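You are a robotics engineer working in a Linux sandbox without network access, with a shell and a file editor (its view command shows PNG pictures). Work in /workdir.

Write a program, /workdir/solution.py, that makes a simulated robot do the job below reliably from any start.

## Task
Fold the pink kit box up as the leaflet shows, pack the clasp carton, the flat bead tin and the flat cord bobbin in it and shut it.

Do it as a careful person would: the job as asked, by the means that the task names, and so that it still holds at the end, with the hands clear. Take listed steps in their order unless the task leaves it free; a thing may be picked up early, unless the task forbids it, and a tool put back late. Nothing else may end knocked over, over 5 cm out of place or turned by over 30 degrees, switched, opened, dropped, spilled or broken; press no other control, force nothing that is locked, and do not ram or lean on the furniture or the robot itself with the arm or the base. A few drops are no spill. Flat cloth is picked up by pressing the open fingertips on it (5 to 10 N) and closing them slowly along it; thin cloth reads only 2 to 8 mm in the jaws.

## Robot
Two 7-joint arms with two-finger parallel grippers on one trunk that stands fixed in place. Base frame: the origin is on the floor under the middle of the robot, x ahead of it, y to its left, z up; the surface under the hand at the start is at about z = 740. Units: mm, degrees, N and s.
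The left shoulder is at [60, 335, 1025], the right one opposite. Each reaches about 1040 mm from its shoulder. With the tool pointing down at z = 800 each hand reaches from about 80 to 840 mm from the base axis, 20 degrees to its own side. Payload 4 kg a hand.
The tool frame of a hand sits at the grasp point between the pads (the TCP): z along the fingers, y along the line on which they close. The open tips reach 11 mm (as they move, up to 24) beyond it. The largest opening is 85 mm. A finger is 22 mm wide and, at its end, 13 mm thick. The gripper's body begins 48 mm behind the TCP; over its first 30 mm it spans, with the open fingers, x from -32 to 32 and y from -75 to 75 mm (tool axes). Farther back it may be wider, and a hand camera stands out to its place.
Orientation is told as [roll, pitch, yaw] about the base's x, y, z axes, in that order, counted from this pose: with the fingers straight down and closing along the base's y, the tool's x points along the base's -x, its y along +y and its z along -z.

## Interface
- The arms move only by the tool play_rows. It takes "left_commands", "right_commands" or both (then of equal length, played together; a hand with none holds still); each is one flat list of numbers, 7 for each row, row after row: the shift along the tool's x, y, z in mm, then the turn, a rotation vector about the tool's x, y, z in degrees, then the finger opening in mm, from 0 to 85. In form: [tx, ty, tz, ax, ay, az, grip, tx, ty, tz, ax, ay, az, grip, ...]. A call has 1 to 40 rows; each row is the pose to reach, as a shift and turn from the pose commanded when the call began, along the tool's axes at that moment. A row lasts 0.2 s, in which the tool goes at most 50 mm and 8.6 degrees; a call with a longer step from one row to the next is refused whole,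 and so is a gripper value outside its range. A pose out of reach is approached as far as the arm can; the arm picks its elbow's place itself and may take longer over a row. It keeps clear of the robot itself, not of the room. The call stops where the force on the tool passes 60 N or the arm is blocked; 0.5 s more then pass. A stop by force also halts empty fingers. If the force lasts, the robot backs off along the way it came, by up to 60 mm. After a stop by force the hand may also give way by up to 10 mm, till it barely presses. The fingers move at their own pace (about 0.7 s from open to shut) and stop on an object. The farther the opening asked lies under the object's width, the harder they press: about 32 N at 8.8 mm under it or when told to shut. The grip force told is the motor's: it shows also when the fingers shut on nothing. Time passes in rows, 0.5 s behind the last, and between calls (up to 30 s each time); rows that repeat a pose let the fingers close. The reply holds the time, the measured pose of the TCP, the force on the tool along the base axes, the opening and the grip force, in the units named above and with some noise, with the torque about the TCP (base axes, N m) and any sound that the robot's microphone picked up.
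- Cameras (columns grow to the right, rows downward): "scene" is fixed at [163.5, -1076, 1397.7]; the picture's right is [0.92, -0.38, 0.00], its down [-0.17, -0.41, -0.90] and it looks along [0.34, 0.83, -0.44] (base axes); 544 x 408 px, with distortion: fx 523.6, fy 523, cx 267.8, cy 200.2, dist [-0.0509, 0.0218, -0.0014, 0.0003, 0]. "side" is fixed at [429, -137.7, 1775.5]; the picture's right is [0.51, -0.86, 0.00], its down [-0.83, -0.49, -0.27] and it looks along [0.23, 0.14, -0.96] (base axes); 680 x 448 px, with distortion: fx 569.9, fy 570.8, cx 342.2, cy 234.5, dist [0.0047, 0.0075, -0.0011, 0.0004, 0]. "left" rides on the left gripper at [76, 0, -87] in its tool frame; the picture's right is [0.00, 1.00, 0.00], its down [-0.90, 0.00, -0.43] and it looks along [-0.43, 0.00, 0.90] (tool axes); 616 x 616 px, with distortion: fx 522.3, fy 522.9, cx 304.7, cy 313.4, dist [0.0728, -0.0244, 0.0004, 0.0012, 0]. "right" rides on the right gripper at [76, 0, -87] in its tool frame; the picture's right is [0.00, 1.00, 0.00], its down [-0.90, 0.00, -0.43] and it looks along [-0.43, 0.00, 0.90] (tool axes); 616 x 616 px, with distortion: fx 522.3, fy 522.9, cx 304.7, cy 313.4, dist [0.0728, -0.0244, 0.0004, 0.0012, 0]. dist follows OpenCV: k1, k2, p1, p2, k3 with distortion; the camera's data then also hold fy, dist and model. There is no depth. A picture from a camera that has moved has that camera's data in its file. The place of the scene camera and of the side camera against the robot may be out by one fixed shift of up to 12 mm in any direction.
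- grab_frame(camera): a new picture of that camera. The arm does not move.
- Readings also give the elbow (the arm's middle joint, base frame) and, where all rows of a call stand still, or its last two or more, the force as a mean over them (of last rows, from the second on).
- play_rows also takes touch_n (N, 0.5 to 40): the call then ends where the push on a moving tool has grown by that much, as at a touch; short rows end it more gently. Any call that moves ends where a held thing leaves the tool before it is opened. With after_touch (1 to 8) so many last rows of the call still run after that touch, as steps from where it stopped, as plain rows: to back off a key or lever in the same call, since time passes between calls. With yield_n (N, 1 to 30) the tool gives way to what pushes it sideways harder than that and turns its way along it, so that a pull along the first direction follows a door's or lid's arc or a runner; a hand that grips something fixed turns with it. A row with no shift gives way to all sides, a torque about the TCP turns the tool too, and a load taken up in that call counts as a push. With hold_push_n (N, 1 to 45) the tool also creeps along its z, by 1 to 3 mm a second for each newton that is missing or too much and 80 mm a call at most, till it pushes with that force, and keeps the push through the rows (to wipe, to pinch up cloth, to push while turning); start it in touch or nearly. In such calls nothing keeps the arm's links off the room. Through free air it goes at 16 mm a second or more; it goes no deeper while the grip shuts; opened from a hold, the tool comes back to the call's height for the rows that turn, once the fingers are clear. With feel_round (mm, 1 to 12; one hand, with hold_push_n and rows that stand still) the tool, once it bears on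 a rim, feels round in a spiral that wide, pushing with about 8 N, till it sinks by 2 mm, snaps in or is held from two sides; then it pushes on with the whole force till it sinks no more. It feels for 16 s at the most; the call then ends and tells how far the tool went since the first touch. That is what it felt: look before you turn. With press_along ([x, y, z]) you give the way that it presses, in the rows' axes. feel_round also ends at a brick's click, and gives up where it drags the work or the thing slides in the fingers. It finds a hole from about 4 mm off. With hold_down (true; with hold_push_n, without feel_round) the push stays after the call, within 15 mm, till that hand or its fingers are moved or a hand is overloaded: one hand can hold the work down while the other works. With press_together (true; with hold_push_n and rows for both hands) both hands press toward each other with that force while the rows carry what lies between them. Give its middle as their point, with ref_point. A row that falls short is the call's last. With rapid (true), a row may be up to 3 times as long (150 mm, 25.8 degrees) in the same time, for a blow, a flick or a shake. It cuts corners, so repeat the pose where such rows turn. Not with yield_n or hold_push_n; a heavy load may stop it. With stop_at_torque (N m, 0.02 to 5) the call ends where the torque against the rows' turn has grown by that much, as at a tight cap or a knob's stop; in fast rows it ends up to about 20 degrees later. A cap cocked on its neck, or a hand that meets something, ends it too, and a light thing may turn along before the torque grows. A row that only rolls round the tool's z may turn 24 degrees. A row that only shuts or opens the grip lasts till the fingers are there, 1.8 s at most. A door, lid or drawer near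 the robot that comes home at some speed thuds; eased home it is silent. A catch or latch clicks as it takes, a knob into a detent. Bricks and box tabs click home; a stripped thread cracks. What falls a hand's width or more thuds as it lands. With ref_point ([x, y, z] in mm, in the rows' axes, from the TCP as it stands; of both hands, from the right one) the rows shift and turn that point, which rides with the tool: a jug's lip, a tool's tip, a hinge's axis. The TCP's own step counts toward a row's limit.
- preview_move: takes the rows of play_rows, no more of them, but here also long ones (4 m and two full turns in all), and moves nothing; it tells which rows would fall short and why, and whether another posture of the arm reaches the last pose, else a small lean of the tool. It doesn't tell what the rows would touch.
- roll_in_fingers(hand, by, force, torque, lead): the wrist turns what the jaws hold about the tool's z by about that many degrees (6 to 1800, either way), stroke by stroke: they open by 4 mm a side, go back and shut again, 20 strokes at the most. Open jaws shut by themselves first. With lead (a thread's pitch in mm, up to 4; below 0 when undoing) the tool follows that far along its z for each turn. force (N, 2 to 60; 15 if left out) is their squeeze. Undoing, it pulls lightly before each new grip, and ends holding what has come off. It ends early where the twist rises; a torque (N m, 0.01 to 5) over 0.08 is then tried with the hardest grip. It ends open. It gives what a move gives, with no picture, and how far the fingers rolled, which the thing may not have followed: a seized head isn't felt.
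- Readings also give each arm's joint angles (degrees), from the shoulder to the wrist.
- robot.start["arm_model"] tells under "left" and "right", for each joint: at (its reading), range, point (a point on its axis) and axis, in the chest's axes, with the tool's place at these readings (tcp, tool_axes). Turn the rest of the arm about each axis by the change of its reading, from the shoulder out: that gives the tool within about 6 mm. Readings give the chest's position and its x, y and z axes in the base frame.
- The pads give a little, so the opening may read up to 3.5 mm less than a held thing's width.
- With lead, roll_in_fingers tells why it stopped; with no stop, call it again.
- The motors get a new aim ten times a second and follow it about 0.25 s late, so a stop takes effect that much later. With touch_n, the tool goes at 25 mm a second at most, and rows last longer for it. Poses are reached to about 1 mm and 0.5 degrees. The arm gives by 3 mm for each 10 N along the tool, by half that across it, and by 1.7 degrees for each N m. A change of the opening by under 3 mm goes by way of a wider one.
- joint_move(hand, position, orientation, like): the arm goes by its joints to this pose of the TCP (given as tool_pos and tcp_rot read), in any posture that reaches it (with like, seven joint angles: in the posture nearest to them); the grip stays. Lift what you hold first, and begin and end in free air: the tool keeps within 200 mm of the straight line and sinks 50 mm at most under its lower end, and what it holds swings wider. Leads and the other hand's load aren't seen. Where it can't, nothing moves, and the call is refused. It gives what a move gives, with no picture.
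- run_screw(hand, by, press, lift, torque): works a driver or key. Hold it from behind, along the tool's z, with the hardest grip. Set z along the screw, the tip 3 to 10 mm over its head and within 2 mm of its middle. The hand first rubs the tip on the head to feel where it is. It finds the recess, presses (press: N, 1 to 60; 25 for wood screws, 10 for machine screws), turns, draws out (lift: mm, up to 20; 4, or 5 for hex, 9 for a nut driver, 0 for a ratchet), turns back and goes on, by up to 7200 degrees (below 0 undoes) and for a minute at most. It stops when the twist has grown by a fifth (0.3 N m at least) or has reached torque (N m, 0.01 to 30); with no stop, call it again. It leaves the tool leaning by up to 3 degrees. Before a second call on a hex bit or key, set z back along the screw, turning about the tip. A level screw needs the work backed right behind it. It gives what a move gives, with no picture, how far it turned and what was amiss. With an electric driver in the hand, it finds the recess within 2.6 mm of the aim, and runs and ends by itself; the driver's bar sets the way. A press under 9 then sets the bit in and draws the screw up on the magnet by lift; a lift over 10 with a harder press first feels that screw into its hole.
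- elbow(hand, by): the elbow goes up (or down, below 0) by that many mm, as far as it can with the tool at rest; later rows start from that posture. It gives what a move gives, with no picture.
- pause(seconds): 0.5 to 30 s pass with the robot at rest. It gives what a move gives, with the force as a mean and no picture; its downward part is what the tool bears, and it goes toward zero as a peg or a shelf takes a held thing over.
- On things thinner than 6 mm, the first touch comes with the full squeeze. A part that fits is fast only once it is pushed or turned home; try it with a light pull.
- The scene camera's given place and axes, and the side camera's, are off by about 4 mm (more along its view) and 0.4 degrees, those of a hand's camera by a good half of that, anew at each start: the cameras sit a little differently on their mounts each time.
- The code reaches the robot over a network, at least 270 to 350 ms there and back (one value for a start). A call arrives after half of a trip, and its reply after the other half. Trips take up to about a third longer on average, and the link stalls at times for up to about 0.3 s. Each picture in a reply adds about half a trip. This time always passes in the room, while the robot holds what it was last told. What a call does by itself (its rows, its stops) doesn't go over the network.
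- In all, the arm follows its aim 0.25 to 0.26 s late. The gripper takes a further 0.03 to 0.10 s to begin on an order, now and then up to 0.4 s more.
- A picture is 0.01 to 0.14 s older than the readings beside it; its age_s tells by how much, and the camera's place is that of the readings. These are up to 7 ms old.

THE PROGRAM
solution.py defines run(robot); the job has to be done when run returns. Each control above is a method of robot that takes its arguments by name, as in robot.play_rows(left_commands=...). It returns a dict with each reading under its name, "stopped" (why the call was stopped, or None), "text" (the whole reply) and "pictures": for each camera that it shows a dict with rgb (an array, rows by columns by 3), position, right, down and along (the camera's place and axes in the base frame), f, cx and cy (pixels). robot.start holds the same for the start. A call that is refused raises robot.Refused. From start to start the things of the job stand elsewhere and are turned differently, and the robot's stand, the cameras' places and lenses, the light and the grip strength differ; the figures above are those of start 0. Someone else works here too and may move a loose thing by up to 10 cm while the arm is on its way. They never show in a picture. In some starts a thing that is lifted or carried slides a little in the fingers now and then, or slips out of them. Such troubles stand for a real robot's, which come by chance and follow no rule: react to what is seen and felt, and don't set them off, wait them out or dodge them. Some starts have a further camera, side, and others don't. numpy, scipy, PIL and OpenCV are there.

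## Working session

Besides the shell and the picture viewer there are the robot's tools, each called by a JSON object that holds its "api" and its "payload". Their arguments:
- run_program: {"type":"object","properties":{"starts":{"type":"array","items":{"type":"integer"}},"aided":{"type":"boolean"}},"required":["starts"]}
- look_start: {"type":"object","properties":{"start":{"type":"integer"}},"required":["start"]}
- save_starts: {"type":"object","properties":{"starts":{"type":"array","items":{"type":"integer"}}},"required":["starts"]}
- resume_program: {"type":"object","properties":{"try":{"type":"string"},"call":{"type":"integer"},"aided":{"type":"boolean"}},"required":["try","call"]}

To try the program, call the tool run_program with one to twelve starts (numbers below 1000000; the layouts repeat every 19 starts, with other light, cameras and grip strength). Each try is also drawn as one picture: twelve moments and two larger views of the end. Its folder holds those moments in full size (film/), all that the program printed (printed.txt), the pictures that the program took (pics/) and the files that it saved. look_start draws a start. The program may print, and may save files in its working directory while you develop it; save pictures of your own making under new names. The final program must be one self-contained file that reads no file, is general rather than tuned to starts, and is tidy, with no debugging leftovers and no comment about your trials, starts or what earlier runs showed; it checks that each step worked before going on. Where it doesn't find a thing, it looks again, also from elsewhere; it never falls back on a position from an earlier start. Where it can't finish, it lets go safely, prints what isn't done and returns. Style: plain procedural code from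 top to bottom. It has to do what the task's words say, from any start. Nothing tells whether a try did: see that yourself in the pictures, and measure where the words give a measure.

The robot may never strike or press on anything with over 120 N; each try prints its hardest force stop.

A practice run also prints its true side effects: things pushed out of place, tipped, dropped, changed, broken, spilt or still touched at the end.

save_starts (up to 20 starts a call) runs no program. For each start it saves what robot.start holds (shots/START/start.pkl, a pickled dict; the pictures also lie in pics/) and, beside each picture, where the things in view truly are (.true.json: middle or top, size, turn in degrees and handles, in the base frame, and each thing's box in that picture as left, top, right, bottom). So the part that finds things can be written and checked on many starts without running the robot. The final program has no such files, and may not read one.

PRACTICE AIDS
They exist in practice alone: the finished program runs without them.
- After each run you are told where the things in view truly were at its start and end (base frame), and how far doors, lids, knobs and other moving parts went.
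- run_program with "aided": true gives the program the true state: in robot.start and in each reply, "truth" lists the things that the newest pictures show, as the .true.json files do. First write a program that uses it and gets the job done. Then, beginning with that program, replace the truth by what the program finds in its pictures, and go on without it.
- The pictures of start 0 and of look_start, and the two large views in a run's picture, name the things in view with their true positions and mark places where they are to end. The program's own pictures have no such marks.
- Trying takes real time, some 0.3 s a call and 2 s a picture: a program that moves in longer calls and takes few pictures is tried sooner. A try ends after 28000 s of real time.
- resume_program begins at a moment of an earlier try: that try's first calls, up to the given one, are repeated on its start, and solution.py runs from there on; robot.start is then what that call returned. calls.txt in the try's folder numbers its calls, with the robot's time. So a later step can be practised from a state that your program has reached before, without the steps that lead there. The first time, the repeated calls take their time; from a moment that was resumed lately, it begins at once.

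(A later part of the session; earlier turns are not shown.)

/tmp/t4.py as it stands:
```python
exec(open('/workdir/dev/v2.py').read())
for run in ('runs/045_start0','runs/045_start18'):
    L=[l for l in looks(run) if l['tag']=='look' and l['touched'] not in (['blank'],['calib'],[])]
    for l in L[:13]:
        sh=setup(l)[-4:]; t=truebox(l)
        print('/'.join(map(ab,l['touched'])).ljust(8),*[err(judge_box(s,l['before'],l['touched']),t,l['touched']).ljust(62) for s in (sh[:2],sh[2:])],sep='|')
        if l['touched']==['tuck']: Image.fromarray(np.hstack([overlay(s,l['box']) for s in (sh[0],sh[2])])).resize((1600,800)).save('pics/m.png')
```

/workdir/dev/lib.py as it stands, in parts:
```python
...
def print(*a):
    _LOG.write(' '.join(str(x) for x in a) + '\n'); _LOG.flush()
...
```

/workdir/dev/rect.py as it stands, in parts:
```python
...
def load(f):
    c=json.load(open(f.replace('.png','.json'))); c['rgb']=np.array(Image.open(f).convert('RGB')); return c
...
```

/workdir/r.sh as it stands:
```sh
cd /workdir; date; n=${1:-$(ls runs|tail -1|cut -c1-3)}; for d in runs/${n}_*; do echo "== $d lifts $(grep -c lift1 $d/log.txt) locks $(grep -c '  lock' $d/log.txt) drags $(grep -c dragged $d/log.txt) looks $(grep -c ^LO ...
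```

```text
truly, at the end (base frame, mm): pink kit box middle [470.0, 23.0, 741.0], turned -91.0 degrees; pink kit box inside top [474.0, 23.0, 743.0], turned -91.0 degrees; flat bead tin middle [494.0, 5.0, 751.0], turned -113.0 degrees; flat cord bobbin middle [497.0, 76.0, 751.0], turned 74.0 degrees; pink kit box right wall top middle [468.0, -67.0, 811.0], turned to 87.1 degrees (shut 90.0, open 0.0); pink kit box left wall top middle [471.0, 113.0, 811.0], turned to 87.8 degrees (shut 90.0, open 0.0); pink kit box right lid wing middle [470.0, -59.0, 783.0], turned to 90.2 degrees (shut 90.0, open 0.0); pink kit box left lid wing middle [473.0, 104.0, 783.0], turned to 91.0 degrees (shut 90.0, open 0.0); pink kit box right outer wall middle [468.0, -71.0, 776.0], turned to 89.6 degrees (shut 90.0, open 0.0); pink kit box right front ear middle [434.0, -66.0, 777.0], turned to 89.8 degrees (shut 90.0, open 0.0); pink kit box left outer wall middle [471.0, 116.0, 776.0], turned to 89.6 degrees (shut 90.0, open 0.0); pink kit box right inner wall middle [468.0, -64.0, 777.0], turned to 92.3 degrees (shut 90.0, open 0.0); pink kit box left front ear middle [438.0, 114.0, 777.0], turned to 89.4 degrees (shut 90.0, open 0.0); pink kit box left inner wall middle [471.0, 109.0, 777.0], turned to 91.5 degrees (shut 90.0, open 0.0); pink kit box right back ear middle [497.0, -68.0, 774.0], turned to 89.5 degrees (shut 90.0, open 0.0); pink kit box left back ear middle [501.0, 112.0, 774.0], turned to 89.5 degrees (shut 90.0, open 0.0)
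truly, parts that move: pink kit box right inner wall turns from 90 (shut) to 0 (open) degrees: 0 at the start, 0 to 109.6 on the way, 92.3 at the end; pink kit box left lid wing turns from 90 (shut) to 0 (open) degrees: 0 at the start, 0 to 164.5 on the way, 91 at the end; pink kit box left back ear turns from 90 (shut) to 0 (open) degrees: 0 at the start, -26.8 to 160.5 on the way, 89.5 at the end; pink kit box right wall top turns from 90 (shut) to 0 (open) degrees: 0 at the start, -1 to 91.8 on the way, 87.1 at the end; pink kit box right back ear turns from 90 (shut) to 0 (open) degrees: 0 at the start, -26.8 to 161.5 on the way, 89.5 at the end; pink kit box left wall top turns from 90 (shut) to 0 (open) degrees: 0 at the start, -1 to 90 on the way, 87.8 at the end; pink kit box right outer wall turns from 90 (shut) to 0 (open) degrees: -0 at the start, -1 to 90.9 on the way, 89.6 at the end; pink kit box left inner wall turns from 90 (shut) to 0 (open) degrees: 0 at the start, -0.1 to 111 on the way, 91.5 at the end
Done: the box is folded, packed and shut.

start 50: the program ran to its end; ended at 95 s after 34 calls; force stops 0; side effects: none; picture: runs/047_start50/film.png
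truly, at the start (base frame, mm): pink kit box middle [454.0, -139.0, 741.0], turned -91.0 degrees; clasp carton middle [753.0, -335.0, 748.0], turned 72.0 degrees; pink kit box inside top [458.0, -139.0, 743.0], turned -91.0 degrees; flat bead tin middle [609.0, -382.0, 748.0], turned -41.0 degrees; flat cord bobbin middle [644.0, 102.0, 748.0], turned -70.0 degrees; pink kit box left front ear middle [369.0, -24.0, 741.0], turned to -0.0 degrees (shut 90.0, open 0.0); pink kit box right inner wall middle [451.0, -342.0, 741.0], turned to 0.0 degrees (shut 90.0, open 0.0); pink kit box left outer wall middle [456.0, -11.0, 741.0], turned to -0.0 degrees (shut 90.0, open 0.0); pink kit box left wall top middle [457.0, 26.0, 741.0], turned to 0.0 degrees (shut 90.0, open 0.0); pink kit box left inner wall middle [458.0, 64.0, 741.0], turned to 0.0 degrees (shut 90.0, open 0.0); pink kit box right wall top middle [451.0, -305.0, 741.0], turned to 0.0 degrees (shut 90.0, open 0.0); pink kit box right outer wall middle [452.0, -267.0, 741.0], turned to -0.0 degrees (shut 90.0, open 0.0); pink kit box front wall middle [366.0, -138.0, 741.0], turned to -0.0 degrees (shut 90.0, open 0.0); pink kit box right back ear middle [539.0, -255.0, 741.0], turned to 0.0 degrees (shut 90.0, open 0.0); pink kit box left back ear middle [543.0, -27.0, 741.0], turned to 0.0 degrees (shut 90.0, open 0.0); pink kit box right front ear middle [365.0, -252.0, 741.0], turned to -0.0 degrees (shut 90.0, open 0.0)
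truly, at the end (base frame, mm): pink kit box middle [464.0, -4.0, 742.0], turned -93.0 degrees; clasp carton middle [753.0, -335.0, 748.0], turned 72.0 degrees; pink kit box inside top [468.0, -4.0, 743.0], turned -93.0 degrees; flat bead tin middle [609.0, -382.0, 748.0], turned -41.0 degrees; flat cord bobbin middle [599.0, 352.0, 748.0], turned -71.0 degrees; pink kit box left wall top middle [472.0, 162.0, 741.0], turned to 0.0 degrees (shut 90.0, open 0.0); pink kit box left outer wall middle [470.0, 124.0, 742.0], turned to -0.0 degrees (shut 90.0, open 0.0); pink kit box left inner wall middle [473.0, 199.0, 742.0], turned to 0.1 degrees (shut 90.0, open 0.0); pink kit box left back ear middle [556.0, 106.0, 742.0], turned to 0.1 degrees (shut 90.0, open 0.0); pink kit box left front ear middle [382.0, 114.0, 742.0], turned to 0.3 degrees (shut 90.0, open 0.0); pink kit box back wall middle [553.0, -8.0, 742.0], turned to -0.0 degrees (shut 90.0, open 0.0); pink kit box left lid wing middle [644.0, 96.0, 742.0], turned to 0.2 degrees (shut 90.0, open 0.0); pink kit box front wall middle [376.0, 0.0, 742.0], turned to 0.2 degrees (shut 90.0, open 0.0); pink kit box lid middle [640.0, -12.0, 742.0], turned to 0.0 degrees (shut 90.0, open 0.0); pink kit box right back ear middle [546.0, -122.0, 742.0], turned to 0.0 degrees (shut 90.0, open 0.0); pink kit box right outer wall middle [458.0, -132.0, 742.0], turned to 0.0 degrees (shut 90.0, open 0.0)
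truly, parts that move: pink kit box left front ear turns from 90 (shut) to 0 (open) degrees: -0 at the start, -0 to 0.3 on the way, 0.3 at the end; pink kit box right inner wall turns from 90 (shut) to 0 (open) degrees: 0 at the start, 0 to 0 on the way, 0 at the end; pink kit box left outer wall turns from 90 (shut) to 0 (open) degrees: -0 at the start, -0 to -0 on the way, -0 at the end; pink kit box left wall top turns from 90 (shut) to 0 (open) degrees: 0 at the start, 0 to 0.2 on the way, 0 at the end; pink kit box left inner wall turns from 90 (shut) to 0 (open) degrees: 0 at the start, 0 to 0.1 on the way, 0.1 at the end; pink kit box right wall top turns from 90 (shut) to 0 (open) degrees: 0 at the start, 0 to 0 on the way, 0 at the end; pink kit box right outer wall turns from 90 (shut) to 0 (open) degrees: -0 at the start, -0 to -0 on the way, 0 at the end; pink kit box front wall turns from 90 (shut) to 0 (open) degrees: -0 at the start, -0 to 0.2 on the way, 0.2 at the end
While backing out: a pose was out of reach
Stopped, because a pose was out of reach. Not done: folding the box up, packing the flat cord bobbin, packing the flat bead tin, packing the clasp carton, shutting the box.

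start 52: the program ran to its end; ended at 1010 s after 366 calls; force stops 0; side effects: none; picture: runs/047_start52/film.png
truly, at the start (base frame, mm): pink kit box middle [469.0, 133.0, 741.0], turned -99.0 degrees; clasp carton middle [546.0, -122.0, 748.0], turned -20.0 degrees; pink kit box inside top [473.0, 132.0, 743.0], turned -99.0 degrees; flat bead tin middle [685.0, -89.0, 748.0], turned -178.0 degrees; flat cord bobbin middle [691.0, 421.0, 748.0], turned -62.0 degrees; pink kit box right inner wall middle [436.0, -67.0, 741.0], turned to 0.0 degrees (shut 90.0, open 0.0); pink kit box right wall top middle [442.0, -31.0, 741.0], turned to 0.0 degrees (shut 90.0, open 0.0); pink kit box left inner wall middle [501.0, 334.0, 741.0], turned to 0.0 degrees (shut 90.0, open 0.0); pink kit box right back ear middle [536.0, 7.0, 741.0], turned to 0.0 degrees (shut 90.0, open 0.0); pink kit box left wall top middle [495.0, 297.0, 741.0], turned to 0.0 degrees (shut 90.0, open 0.0); pink kit box right outer wall middle [448.0, 7.0, 741.0], turned to -0.0 degrees (shut 90.0, open 0.0); pink kit box right lid wing middle [624.0, -1.0, 741.0], turned to 0.0 degrees (shut 90.0, open 0.0); pink kit box left outer wall middle [489.0, 259.0, 741.0], turned to -0.0 degrees (shut 90.0, open 0.0); pink kit box left back ear middle [573.0, 232.0, 741.0], turned to 0.0 degrees (shut 90.0, open 0.0); pink kit box left front ear middle [401.0, 259.0, 741.0], turned to -0.0 degrees (shut 90.0, open 0.0); pink kit box right front ear middle [365.0, 35.0, 741.0], turned to -0.0 degrees (shut 90.0, open 0.0)
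truly, at the end (base frame, mm): pink kit box middle [475.0, 22.0, 741.0], turned -92.0 degrees; clasp carton middle [450.0, 22.0, 751.0], turned 88.0 degrees; pink kit box inside top [479.0, 21.0, 743.0], turned -92.0 degrees; flat bead tin middle [500.0, 3.0, 751.0], turned -178.0 degrees; flat cord bobbin middle [503.0, 73.0, 751.0], turned -63.0 degrees; pink kit box left wall top middle [479.0, 112.0, 811.0], turned to 89.7 degrees (shut 90.0, open 0.0); pink kit box right wall top middle [472.0, -69.0, 811.0], turned to 82.4 degrees (shut 90.0, open 0.0); pink kit box left lid wing middle [480.0, 102.0, 783.0], turned to 94.4 degrees (shut 90.0, open 0.0); pink kit box right lid wing middle [474.0, -60.0, 783.0], turned to 92.0 degrees (shut 90.0, open 0.0); pink kit box left outer wall middle [479.0, 115.0, 776.0], turned to 89.6 degrees (shut 90.0, open 0.0); pink kit box left front ear middle [446.0, 113.0, 777.0], turned to 89.4 degrees (shut 90.0, open 0.0); pink kit box right outer wall middle [472.0, -72.0, 776.0], turned to 89.6 degrees (shut 90.0, open 0.0); pink kit box left inner wall middle [479.0, 108.0, 777.0], turned to 89.7 degrees (shut 90.0, open 0.0); pink kit box right front ear middle [439.0, -67.0, 777.0], turned to 89.7 degrees (shut 90.0, open 0.0); pink kit box right inner wall middle [472.0, -65.0, 777.0], turned to 97.0 degrees (shut 90.0, open 0.0); pink kit box left back ear middle [508.0, 111.0, 774.0], turned to 89.5 degrees (shut 90.0, open 0.0)
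truly, parts that move: pink kit box right inner wall turns from 90 (shut) to 0 (open) degrees: 0 at the start, 0 to 109.9 on the way, 97 at the end; pink kit box right wall top turns from 90 (shut) to 0 (open) degrees: 0 at the start, -1 to 94.3 on the way, 82.4 at the end; pink kit box left inner wall turns from 90 (shut) to 0 (open) degrees: 0 at the start, -0.1 to 110 on the way, 89.7 at the end; pink kit box right back ear turns from 90 (shut) to 0 (open) degrees: 0 at the start, -25.7 to 163.6 on the way, 89.5 at the end; pink kit box left wall top turns from 90 (shut) to 0 (open) degrees: 0 at the start, -1.1 to 94 on the way, 89.7 at the end; pink kit box right outer wall turns from 90 (shut) to 0 (open) degrees: -0 at the start, -1 to 90.8 on the way, 89.6 at the end; pink kit box right lid wing turns from 90 (shut) to 0 (open) degrees: 0 at the start, 0 to 166.5 on the way, 92 at the end; pink kit box left outer wall turns from 90 (shut) to 0 (open) degrees: -0 at the start, -1 to 91.3 on the way, 89.6 at the end
Done: the box is folded, packed and shut.

start 55: the program ran to its end; ended at 1004 s after 365 calls; force stops 0; side effects: none; picture: runs/047_start55/film.png
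truly, at the start (base frame, mm): pink kit box middle [427.0, 39.0, 741.0], turned -53.0 degrees; clasp carton middle [690.0, -198.0, 748.0], turned -89.0 degrees; pink kit box inside top [431.0, 41.0, 743.0], turned -53.0 degrees; flat bead tin middle [506.0, -265.0, 748.0], turned -148.0 degrees; flat cord bobbin middle [565.0, 328.0, 748.0], turned -174.0 degrees; pink kit box right inner wall middle [549.0, -124.0, 741.0], turned to 0.0 degrees (shut 90.0, open 0.0); pink kit box right wall top middle [526.0, -94.0, 741.0], turned to 0.0 degrees (shut 90.0, open 0.0); pink kit box right front ear middle [426.0, -105.0, 741.0], turned to -0.0 degrees (shut 90.0, open 0.0); pink kit box right outer wall middle [504.0, -64.0, 741.0], turned to -0.0 degrees (shut 90.0, open 0.0); pink kit box left back ear middle [429.0, 182.0, 741.0], turned to 0.0 degrees (shut 90.0, open 0.0); pink kit box left outer wall middle [351.0, 141.0, 741.0], turned to -0.0 degrees (shut 90.0, open 0.0); pink kit box back wall middle [499.0, 92.0, 741.0], turned to -0.0 degrees (shut 90.0, open 0.0); pink kit box left lid wing middle [504.0, 229.0, 741.0], turned to 0.0 degrees (shut 90.0, open 0.0); pink kit box left wall top middle [328.0, 172.0, 741.0], turned to 0.0 degrees (shut 90.0, open 0.0); pink kit box right back ear middle [565.0, -1.0, 741.0], turned to 0.0 degrees (shut 90.0, open 0.0); pink kit box left inner wall middle [306.0, 201.0, 741.0], turned to 0.0 degrees (shut 90.0, open 0.0)
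truly, at the end (base frame, mm): pink kit box middle [453.0, 21.0, 741.0], turned -90.0 degrees; clasp carton middle [430.0, 19.0, 751.0], turned -90.0 degrees; pink kit box inside top [457.0, 21.0, 743.0], turned -90.0 degrees; flat bead tin middle [478.0, 5.0, 751.0], turned -147.0 degrees; flat cord bobbin middle [476.0, 74.0, 751.0], turned -165.0 degrees; pink kit box right wall top middle [454.0, -69.0, 811.0], turned to 86.8 degrees (shut 90.0, open 0.0); pink kit box left wall top middle [452.0, 111.0, 811.0], turned to 85.9 degrees (shut 90.0, open 0.0); pink kit box right lid wing middle [455.0, -61.0, 783.0], turned to 91.1 degrees (shut 90.0, open 0.0); pink kit box left lid wing middle [454.0, 101.0, 783.0], turned to 93.0 degrees (shut 90.0, open 0.0); pink kit box right outer wall middle [454.0, -73.0, 776.0], turned to 89.6 degrees (shut 90.0, open 0.0); pink kit box left outer wall middle [452.0, 114.0, 776.0], turned to 89.6 degrees (shut 90.0, open 0.0); pink kit box right front ear middle [420.0, -70.0, 777.0], turned to 89.7 degrees (shut 90.0, open 0.0); pink kit box right inner wall middle [454.0, -66.0, 777.0], turned to 92.6 degrees (shut 90.0, open 0.0); pink kit box left front ear middle [419.0, 111.0, 777.0], turned to 89.5 degrees (shut 90.0, open 0.0); pink kit box left inner wall middle [452.0, 107.0, 777.0], turned to 93.5 degrees (shut 90.0, open 0.0); pink kit box right back ear middle [483.0, -69.0, 774.0], turned to 89.5 degrees (shut 90.0, open 0.0)
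truly, parts that move: pink kit box right inner wall turns from 90 (shut) to 0 (open) degrees: 0 at the start, 0 to 108.7 on the way, 92.6 at the end; pink kit box right wall top turns from 90 (shut) to 0 (open) degrees: 0 at the start, -1.1 to 90 on the way, 86.8 at the end; pink kit box right front ear turns from 90 (shut) to 0 (open) degrees: -0 at the start, -27.9 to 167.2 on the way, 89.7 at the end; pink kit box right outer wall turns from 90 (shut) to 0 (open) degrees: -0 at the start, -1 to 90.8 on the way, 89.6 at the end; pink kit box left back ear turns from 90 (shut) to 0 (open) degrees: 0 at the start, -23.7 to 161.7 on the way, 89.5 at the end; pink kit box left outer wall turns from 90 (shut) to 0 (open) degrees: -0 at the start, -0.9 to 90.9 on the way, 89.6 at the end; pink kit box back wall turns from 90 (shut) to 0 (open) degrees: -0 at the start, -0 to 146.6 on the way, 86.1 at the end; pink kit box left lid wing turns from 90 (shut) to 0 (open) degrees: 0 at the start, 0 to 166.8 on the way, 93 at the end
Done: the box is folded, packed and shut.

start 39: the program ran to its end; ended at 1202 s after 433 calls; force stops 1, the hardest at 60 N; side effects: none; picture: runs/047_start39/film.png
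truly, at the start (base frame, mm): pink kit box middle [501.0, -43.0, 741.0], turned -77.0 degrees; clasp carton middle [748.0, -319.0, 748.0], turned -55.0 degrees; pink kit box inside top [505.0, -42.0, 743.0], turned -77.0 degrees; flat bead tin middle [666.0, -213.0, 748.0], turned -24.0 degrees; flat cord bobbin middle [580.0, 248.0, 748.0], turned -78.0 degrees; pink kit box right inner wall middle [546.0, -241.0, 741.0], turned to 0.0 degrees (shut 90.0, open 0.0); pink kit box right wall top middle [538.0, -204.0, 741.0], turned to 0.0 degrees (shut 90.0, open 0.0); pink kit box left inner wall middle [456.0, 156.0, 741.0], turned to 0.0 degrees (shut 90.0, open 0.0); pink kit box left wall top middle [464.0, 119.0, 741.0], turned to 0.0 degrees (shut 90.0, open 0.0); pink kit box right outer wall middle [529.0, -167.0, 741.0], turned to -0.0 degrees (shut 90.0, open 0.0); pink kit box left back ear middle [561.0, 88.0, 741.0], turned to 0.0 degrees (shut 90.0, open 0.0); pink kit box left outer wall middle [473.0, 82.0, 741.0], turned to -0.0 degrees (shut 90.0, open 0.0); pink kit box right front ear middle [441.0, -173.0, 741.0], turned to -0.0 degrees (shut 90.0, open 0.0); pink kit box left lid wing middle [648.0, 101.0, 741.0], turned to 0.0 degrees (shut 90.0, open 0.0); pink kit box right back ear middle [611.0, -134.0, 741.0], turned to 0.0 degrees (shut 90.0, open 0.0); pink kit box left front ear middle [391.0, 49.0, 741.0], turned to -0.0 degrees (shut 90.0, open 0.0)
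truly, at the end (base frame, mm): pink kit box middle [470.0, 24.0, 741.0], turned -92.0 degrees; clasp carton middle [444.0, 23.0, 751.0], turned 88.0 degrees; pink kit box inside top [474.0, 24.0, 743.0], turned -92.0 degrees; flat bead tin middle [492.0, 3.0, 751.0], turned -26.0 degrees; flat cord bobbin middle [496.0, 80.0, 751.0], turned -77.0 degrees; pink kit box right lid wing middle [463.0, -57.0, 821.0], turned to 91.6 degrees (shut 90.0, open 0.0); pink kit box left lid wing middle [468.0, 105.0, 821.0], turned to 92.3 degrees (shut 90.0, open 0.0); pink kit box right wall top middle [467.0, -66.0, 811.0], turned to 86.5 degrees (shut 90.0, open 0.0); pink kit box left wall top middle [473.0, 114.0, 811.0], turned to 86.5 degrees (shut 90.0, open 0.0); pink kit box tuck flap middle [409.0, 26.0, 863.0], turned to 53.0 degrees (shut 90.0, open 0.0); pink kit box lid middle [480.0, 24.0, 841.0], turned to 52.8 degrees (shut 90.0, open 0.0); pink kit box right outer wall middle [467.0, -69.0, 776.0], turned to 89.6 degrees (shut 90.0, open 0.0); pink kit box left outer wall middle [473.0, 118.0, 776.0], turned to 89.6 degrees (shut 90.0, open 0.0); pink kit box right inner wall middle [467.0, -62.0, 777.0], turned to 92.9 degrees (shut 90.0, open 0.0); pink kit box right front ear middle [438.0, -65.0, 774.0], turned to 89.5 degrees (shut 90.0, open 0.0); pink kit box left inner wall middle [473.0, 110.0, 777.0], turned to 92.9 degrees (shut 90.0, open 0.0)
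truly, parts that move: pink kit box right inner wall turns from 90 (shut) to 0 (open) degrees: 0 at the start, 0 to 108.7 on the way, 92.9 at the end; pink kit box right wall top turns from 90 (shut) to 0 (open) degrees: 0 at the start, -1.1 to 92.7 on the way, 86.5 at the end; pink kit box left inner wall turns from 90 (shut) to 0 (open) degrees: 0 at the start, -0.1 to 110.1 on the way, 92.9 at the end; pink kit box left wall top turns from 90 (shut) to 0 (open) degrees: 0 at the start, -1 to 92.4 on the way, 86.5 at the end; pink kit box right outer wall turns from 90 (shut) to 0 (open) degrees: -0 at the start, -1 to 91.1 on the way, 89.6 at the end; pink kit box left back ear turns from 90 (shut) to 0 (open) degrees: 0 at the start, -22.4 to 160.9 on the way, 89.5 at the end; pink kit box left outer wall turns from 90 (shut) to 0 (open) degrees: -0 at the start, -0.8 to 91 on the way, 89.6 at the end; pink kit box right front ear turns from 90 (shut) to 0 (open) degrees: -0 at the start, -27.9 to 160 on the way, 89.5 at the end
Backing out: stopped in row 4 (right hand): the force on the tool passed its limit at 60 N (the readings are from after the stop); the commanded pose is now the measured one
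Backing out: the tuck flap met the rim of the front wall
Stopped, because the lid would not stay folded. Not done: shutting the box.
```

```bash
sh /workdir/r.sh
```

```text
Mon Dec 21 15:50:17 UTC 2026
== runs/047_start39 lifts 5 locks 4 drags 2 looks 24 unw 0
    !! stopped in row 4 (right hand): the force on the tool passed its limit at 60 N (the readings are from after the stop); the commanded pose is now the measured one
PRINT Backing out: stopped in row 4 (right hand): the force on the tool passed its limit at 60 N (the readings are from after the stop); the commanded pose is now the mea
LOOK lwt/rwt #235 t678 n298 s0.77 [461.  19. -89.] err [ 0.4 -0.8 -0.2] lfe=82/89 lbe=80/89 low=80/90 lwt=20/88 rwt=57/88 MISMATCH
LOOK lid #370 t1047 n666 s0.51 [461.  22. -89.] err [ 0.7 -1.1 -0.2] b=91/84 lid=50/50 t=106/52 rw=100/92 MISMATCH
PRINT Backing out: the tuck flap met the rim of the front wall
LOOK lid #393 t1103 n635 s0.71 [469.  24. -92.] err [ 0.5 -1.1  0.3] lid=50/50 lw=99/93 rw=108/92 MISMATCH
LOOK lid #413 t1152 n658 s0.73 [469.  24. -92.] err [ 1.1 -1.2  0.3] b=91/83 lid=53/53 lw=108/92 rw=114/92 MISMATCH
LOOK lid #433 t1201 n642 s0.74 [470.  24. -92.] err [ 0.7 -0.6  0.3] lid=53/53 lw=119/92 rw=118/92 MISMATCH
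PRINT Stopped, because the lid would not stay folded. Not done: shutting the box.
END #433 t1201 x=470 y=24 y=-92 f=91 b=91 lid=53 t=53 lfe=90 lbe=90 low=90 lwt=86 liw=93 lw=92 rfe=90 rbe=90 row=90 rwt=86 riw=93 rw=92
== runs/047_start40 lifts 4 locks 4 drags 2 looks 20 unw 2
END #343 t971 x=419 y=18 y=-91 f=84 b=86 lid=91 t=88 lfe=89 lbe=90 low=90 lwt=88 liw=91 lw=92 rfe=90 rbe=90 row=90 rwt=92 riw=88 rw=91
== runs/047_start41 lifts 4 locks 7 drags 1 looks 22 unw 1
LOOK front #62 t166 n490 s0.66 [474.  24. -91.] err [-1.  -0.1 -0.5] f=91/84 MISMATCH
LOOK back #83 t233 n429 s0.65 [474.  24. -91.] err [-1.4  0.1  0.1] f=91/84 b=40/41 MISMATCH
LOOK back #97 t278 n461 s0.66 [473.  24. -91.] err [-1.2 -0.1  0.1] f=91/83 b=85/85 MISMATCH
LOOK lfe/lbe #117 t338 n466 s0.65 [473.  24. -91.] err [-1.7 -0.6  0.1] lfe=8/91 lbe=90/90 MISMATCH
LOOK lfe/lbe #132 t380 n436 s0.75 [472.  24. -91.] err [-1.1 -0.4 -0. ] f=92/84 lfe=-5/95 lbe=89/90 MISMATCH
LOOK lfe/lbe #147 t424 n436 s0.76 [472.  24. -91.] err [-1.5 -0.4 -0.1] f=92/85 lfe=-5/97 lbe=89/90 MISMATCH
LOOK lwt/rwt #249 t730 n378 s0.79 [472.  24. -91.] err [-0.9  0.1 -0.4] lfe=97/89 lwt=60/89 rwt=89/87 MISMATCH
END #379 t1093 x=470 y=23 y=-91 f=84 b=86 lid=91 t=88 lfe=89 lbe=90 low=90 lwt=88 liw=92 lw=91 rfe=90 rbe=90 row=90 rwt=87 riw=92 rw=90
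== runs/047_start45 lifts 5 locks 6 drags 3 looks 23 unw 0
LOOK back #136 t352 n222 s0.51 [516.  22. -90.] err [-0.   1.3  0.2] b=101/85 MISMATCH
LOOK lfe/lbe #156 t416 n328 s0.33 NONE
LOOK lfe/lbe #159 t422 n613 s0.53 [516.  22. -90.] err [-0.1  0.6  0.2] b=100/86 lfe=89/89 lbe=-3/89 MISMATCH
LOOK lfe/lbe #175 t467 n319 s0.68 [516.  21. -90.] err [-0.4  2.   0.1] b=95/86 lfe=90/89 lbe=95/93 MISMATCH
LOOK lid #398 t1100 n599 s0.71 [515.  25. -90.] err [-0.8  1.6 -0.3] lid=88/94 MISMATCH
END #398 t1100 x=515 y=25 y=-90 f=84 b=84 lid=94 t=85 lfe=89 lbe=90 low=90 lwt=86 liw=94 lw=90 rfe=89 rbe=90 row=90 rwt=88 riw=92 rw=91
== runs/047_start46 lifts 0 locks 0 drags 0 looks 0 unw 0
    !! left hand out of reach: row 4 (row 4: joint 3, 7 at its end ; short by 27.0 mm and 0.0 degrees)
PRINT Stopped, because a pose was out of reach. Not done: folding the box up, packing the flat cord bobbin, packing the flat bead tin, packing the clasp carton, shutting 
END #7 t10 x=535 y=-21 y=-72 f=0 b=0 lid=0 t=0 lfe=-0 lbe=0 low=-0 lwt=0 liw=0 lw=0 rfe=-0 rbe=0 row=-0 rwt=0 riw=0 rw=0
== runs/047_start47 lifts 4 locks 4 drags 2 looks 21 unw 0
LOOK lid #347 t968 n558 s0.72 [518.  22. -91.] err [ 1.1 -0.1  0.6] lid=85/91 MISMATCH
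END #362 t1006 x=518 y=22 y=-91 f=84 b=91 lid=91 t=88 lfe=89 lbe=90 low=90 lwt=87 liw=92 lw=90 rfe=90 rbe=90 row=90 rwt=86 riw=93 rw=92
== runs/047_start50 lifts 0 locks 0 drags 1 looks 2 unw 0
    !! left hand out of reach: row 3 (row 3: the arm would meet the other arm; short by 15.0 mm and 0.0 degrees)
    !! right hand out of reach: row 6 (row 6: the arm would meet the other arm; short by 10.0 mm and 0.0 degrees)
PRINT While backing out: a pose was out of reach
PRINT Stopped, because a pose was out of reach. Not done: folding the box up, packing the flat cord bobbin, packing the flat bead tin, packing the clasp carton, shutting 
END #34 t95 x=464 y=-4 y=-93 f=0 b=-0 lid=0 t=-0 lfe=0 lbe=0 low=-0 lwt=0 liw=0 lw=0 rfe=-0 rbe=0 row=0 rwt=0 riw=0 rw=0
== runs/047_start52 lifts 4 locks 4 drags 1 looks 21 unw 0
LOOK front #72 t180 n465 s0.72 [479.  26. -93.] err [-0.6 -1.8  0.6] f=91/84 MISMATCH
LOOK back #92 t241 n423 s0.65 [478.  26. -92.] err [-0.5 -0.8 -0. ] f=91/84 b=37/37 MISMATCH
LOOK back #106 t287 n457 s0.61 [477.  26. -92.] err [-0.8 -0.3  0. ] f=91/83 b=85/85 MISMATCH
LOOK lfe/lbe #126 t345 n470 s0.63 [476.  25. -92.] err [-0.6 -0.2 -0.1] f=91/84 b=85/91 lfe=0/91 lbe=95/95 MISMATCH
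LOOK lfe/lbe #141 t386 n463 s0.64 [476.  25. -92.] err [-0.8 -0.3 -0.1] f=91/85 lfe=0/95 lbe=94/95 MISMATCH
LOOK lwt/rwt #234 t665 n396 s0.73 [478.  22. -92.] err [-0.8 -0.3  0.1] lwt=89/91 rbe=82/91 rwt=89/82 MISMATCH
END #366 t1009 x=475 y=22 y=-92 f=84 b=87 lid=91 t=88 lfe=89 lbe=90 low=90 lwt=90 liw=90 lw=94 rfe=90 rbe=90 row=90 rwt=82 riw=97 rw=92
== runs/047_start55 lifts 5 locks 2 drags 2 looks 20 unw 0
END #365 t1002 x=453 y=21 y=-90 f=84 b=86 lid=91 t=88 lfe=90 lbe=90 low=90 lwt=86 liw=94 lw=93 rfe=90 rbe=90 row=90 rwt=87 riw=93 rw=91
== runs/047_start56 lifts 4 locks 4 drags 1 looks 19 unw 0
LOOK lwt/rwt #201 t561 n369 s0.79 [466.  17. -90.] err [-0.2 -1.1  0.1] lwt=89/89 rbe=84/91 rwt=89/88 MISMATCH
END #331 t908 x=465 y=16 y=-90 f=85 b=86 lid=91 t=88 lfe=89 lbe=90 low=90 lwt=88 liw=91 lw=92 rfe=90 rbe=90 row=90 rwt=88 riw=92 rw=90
```

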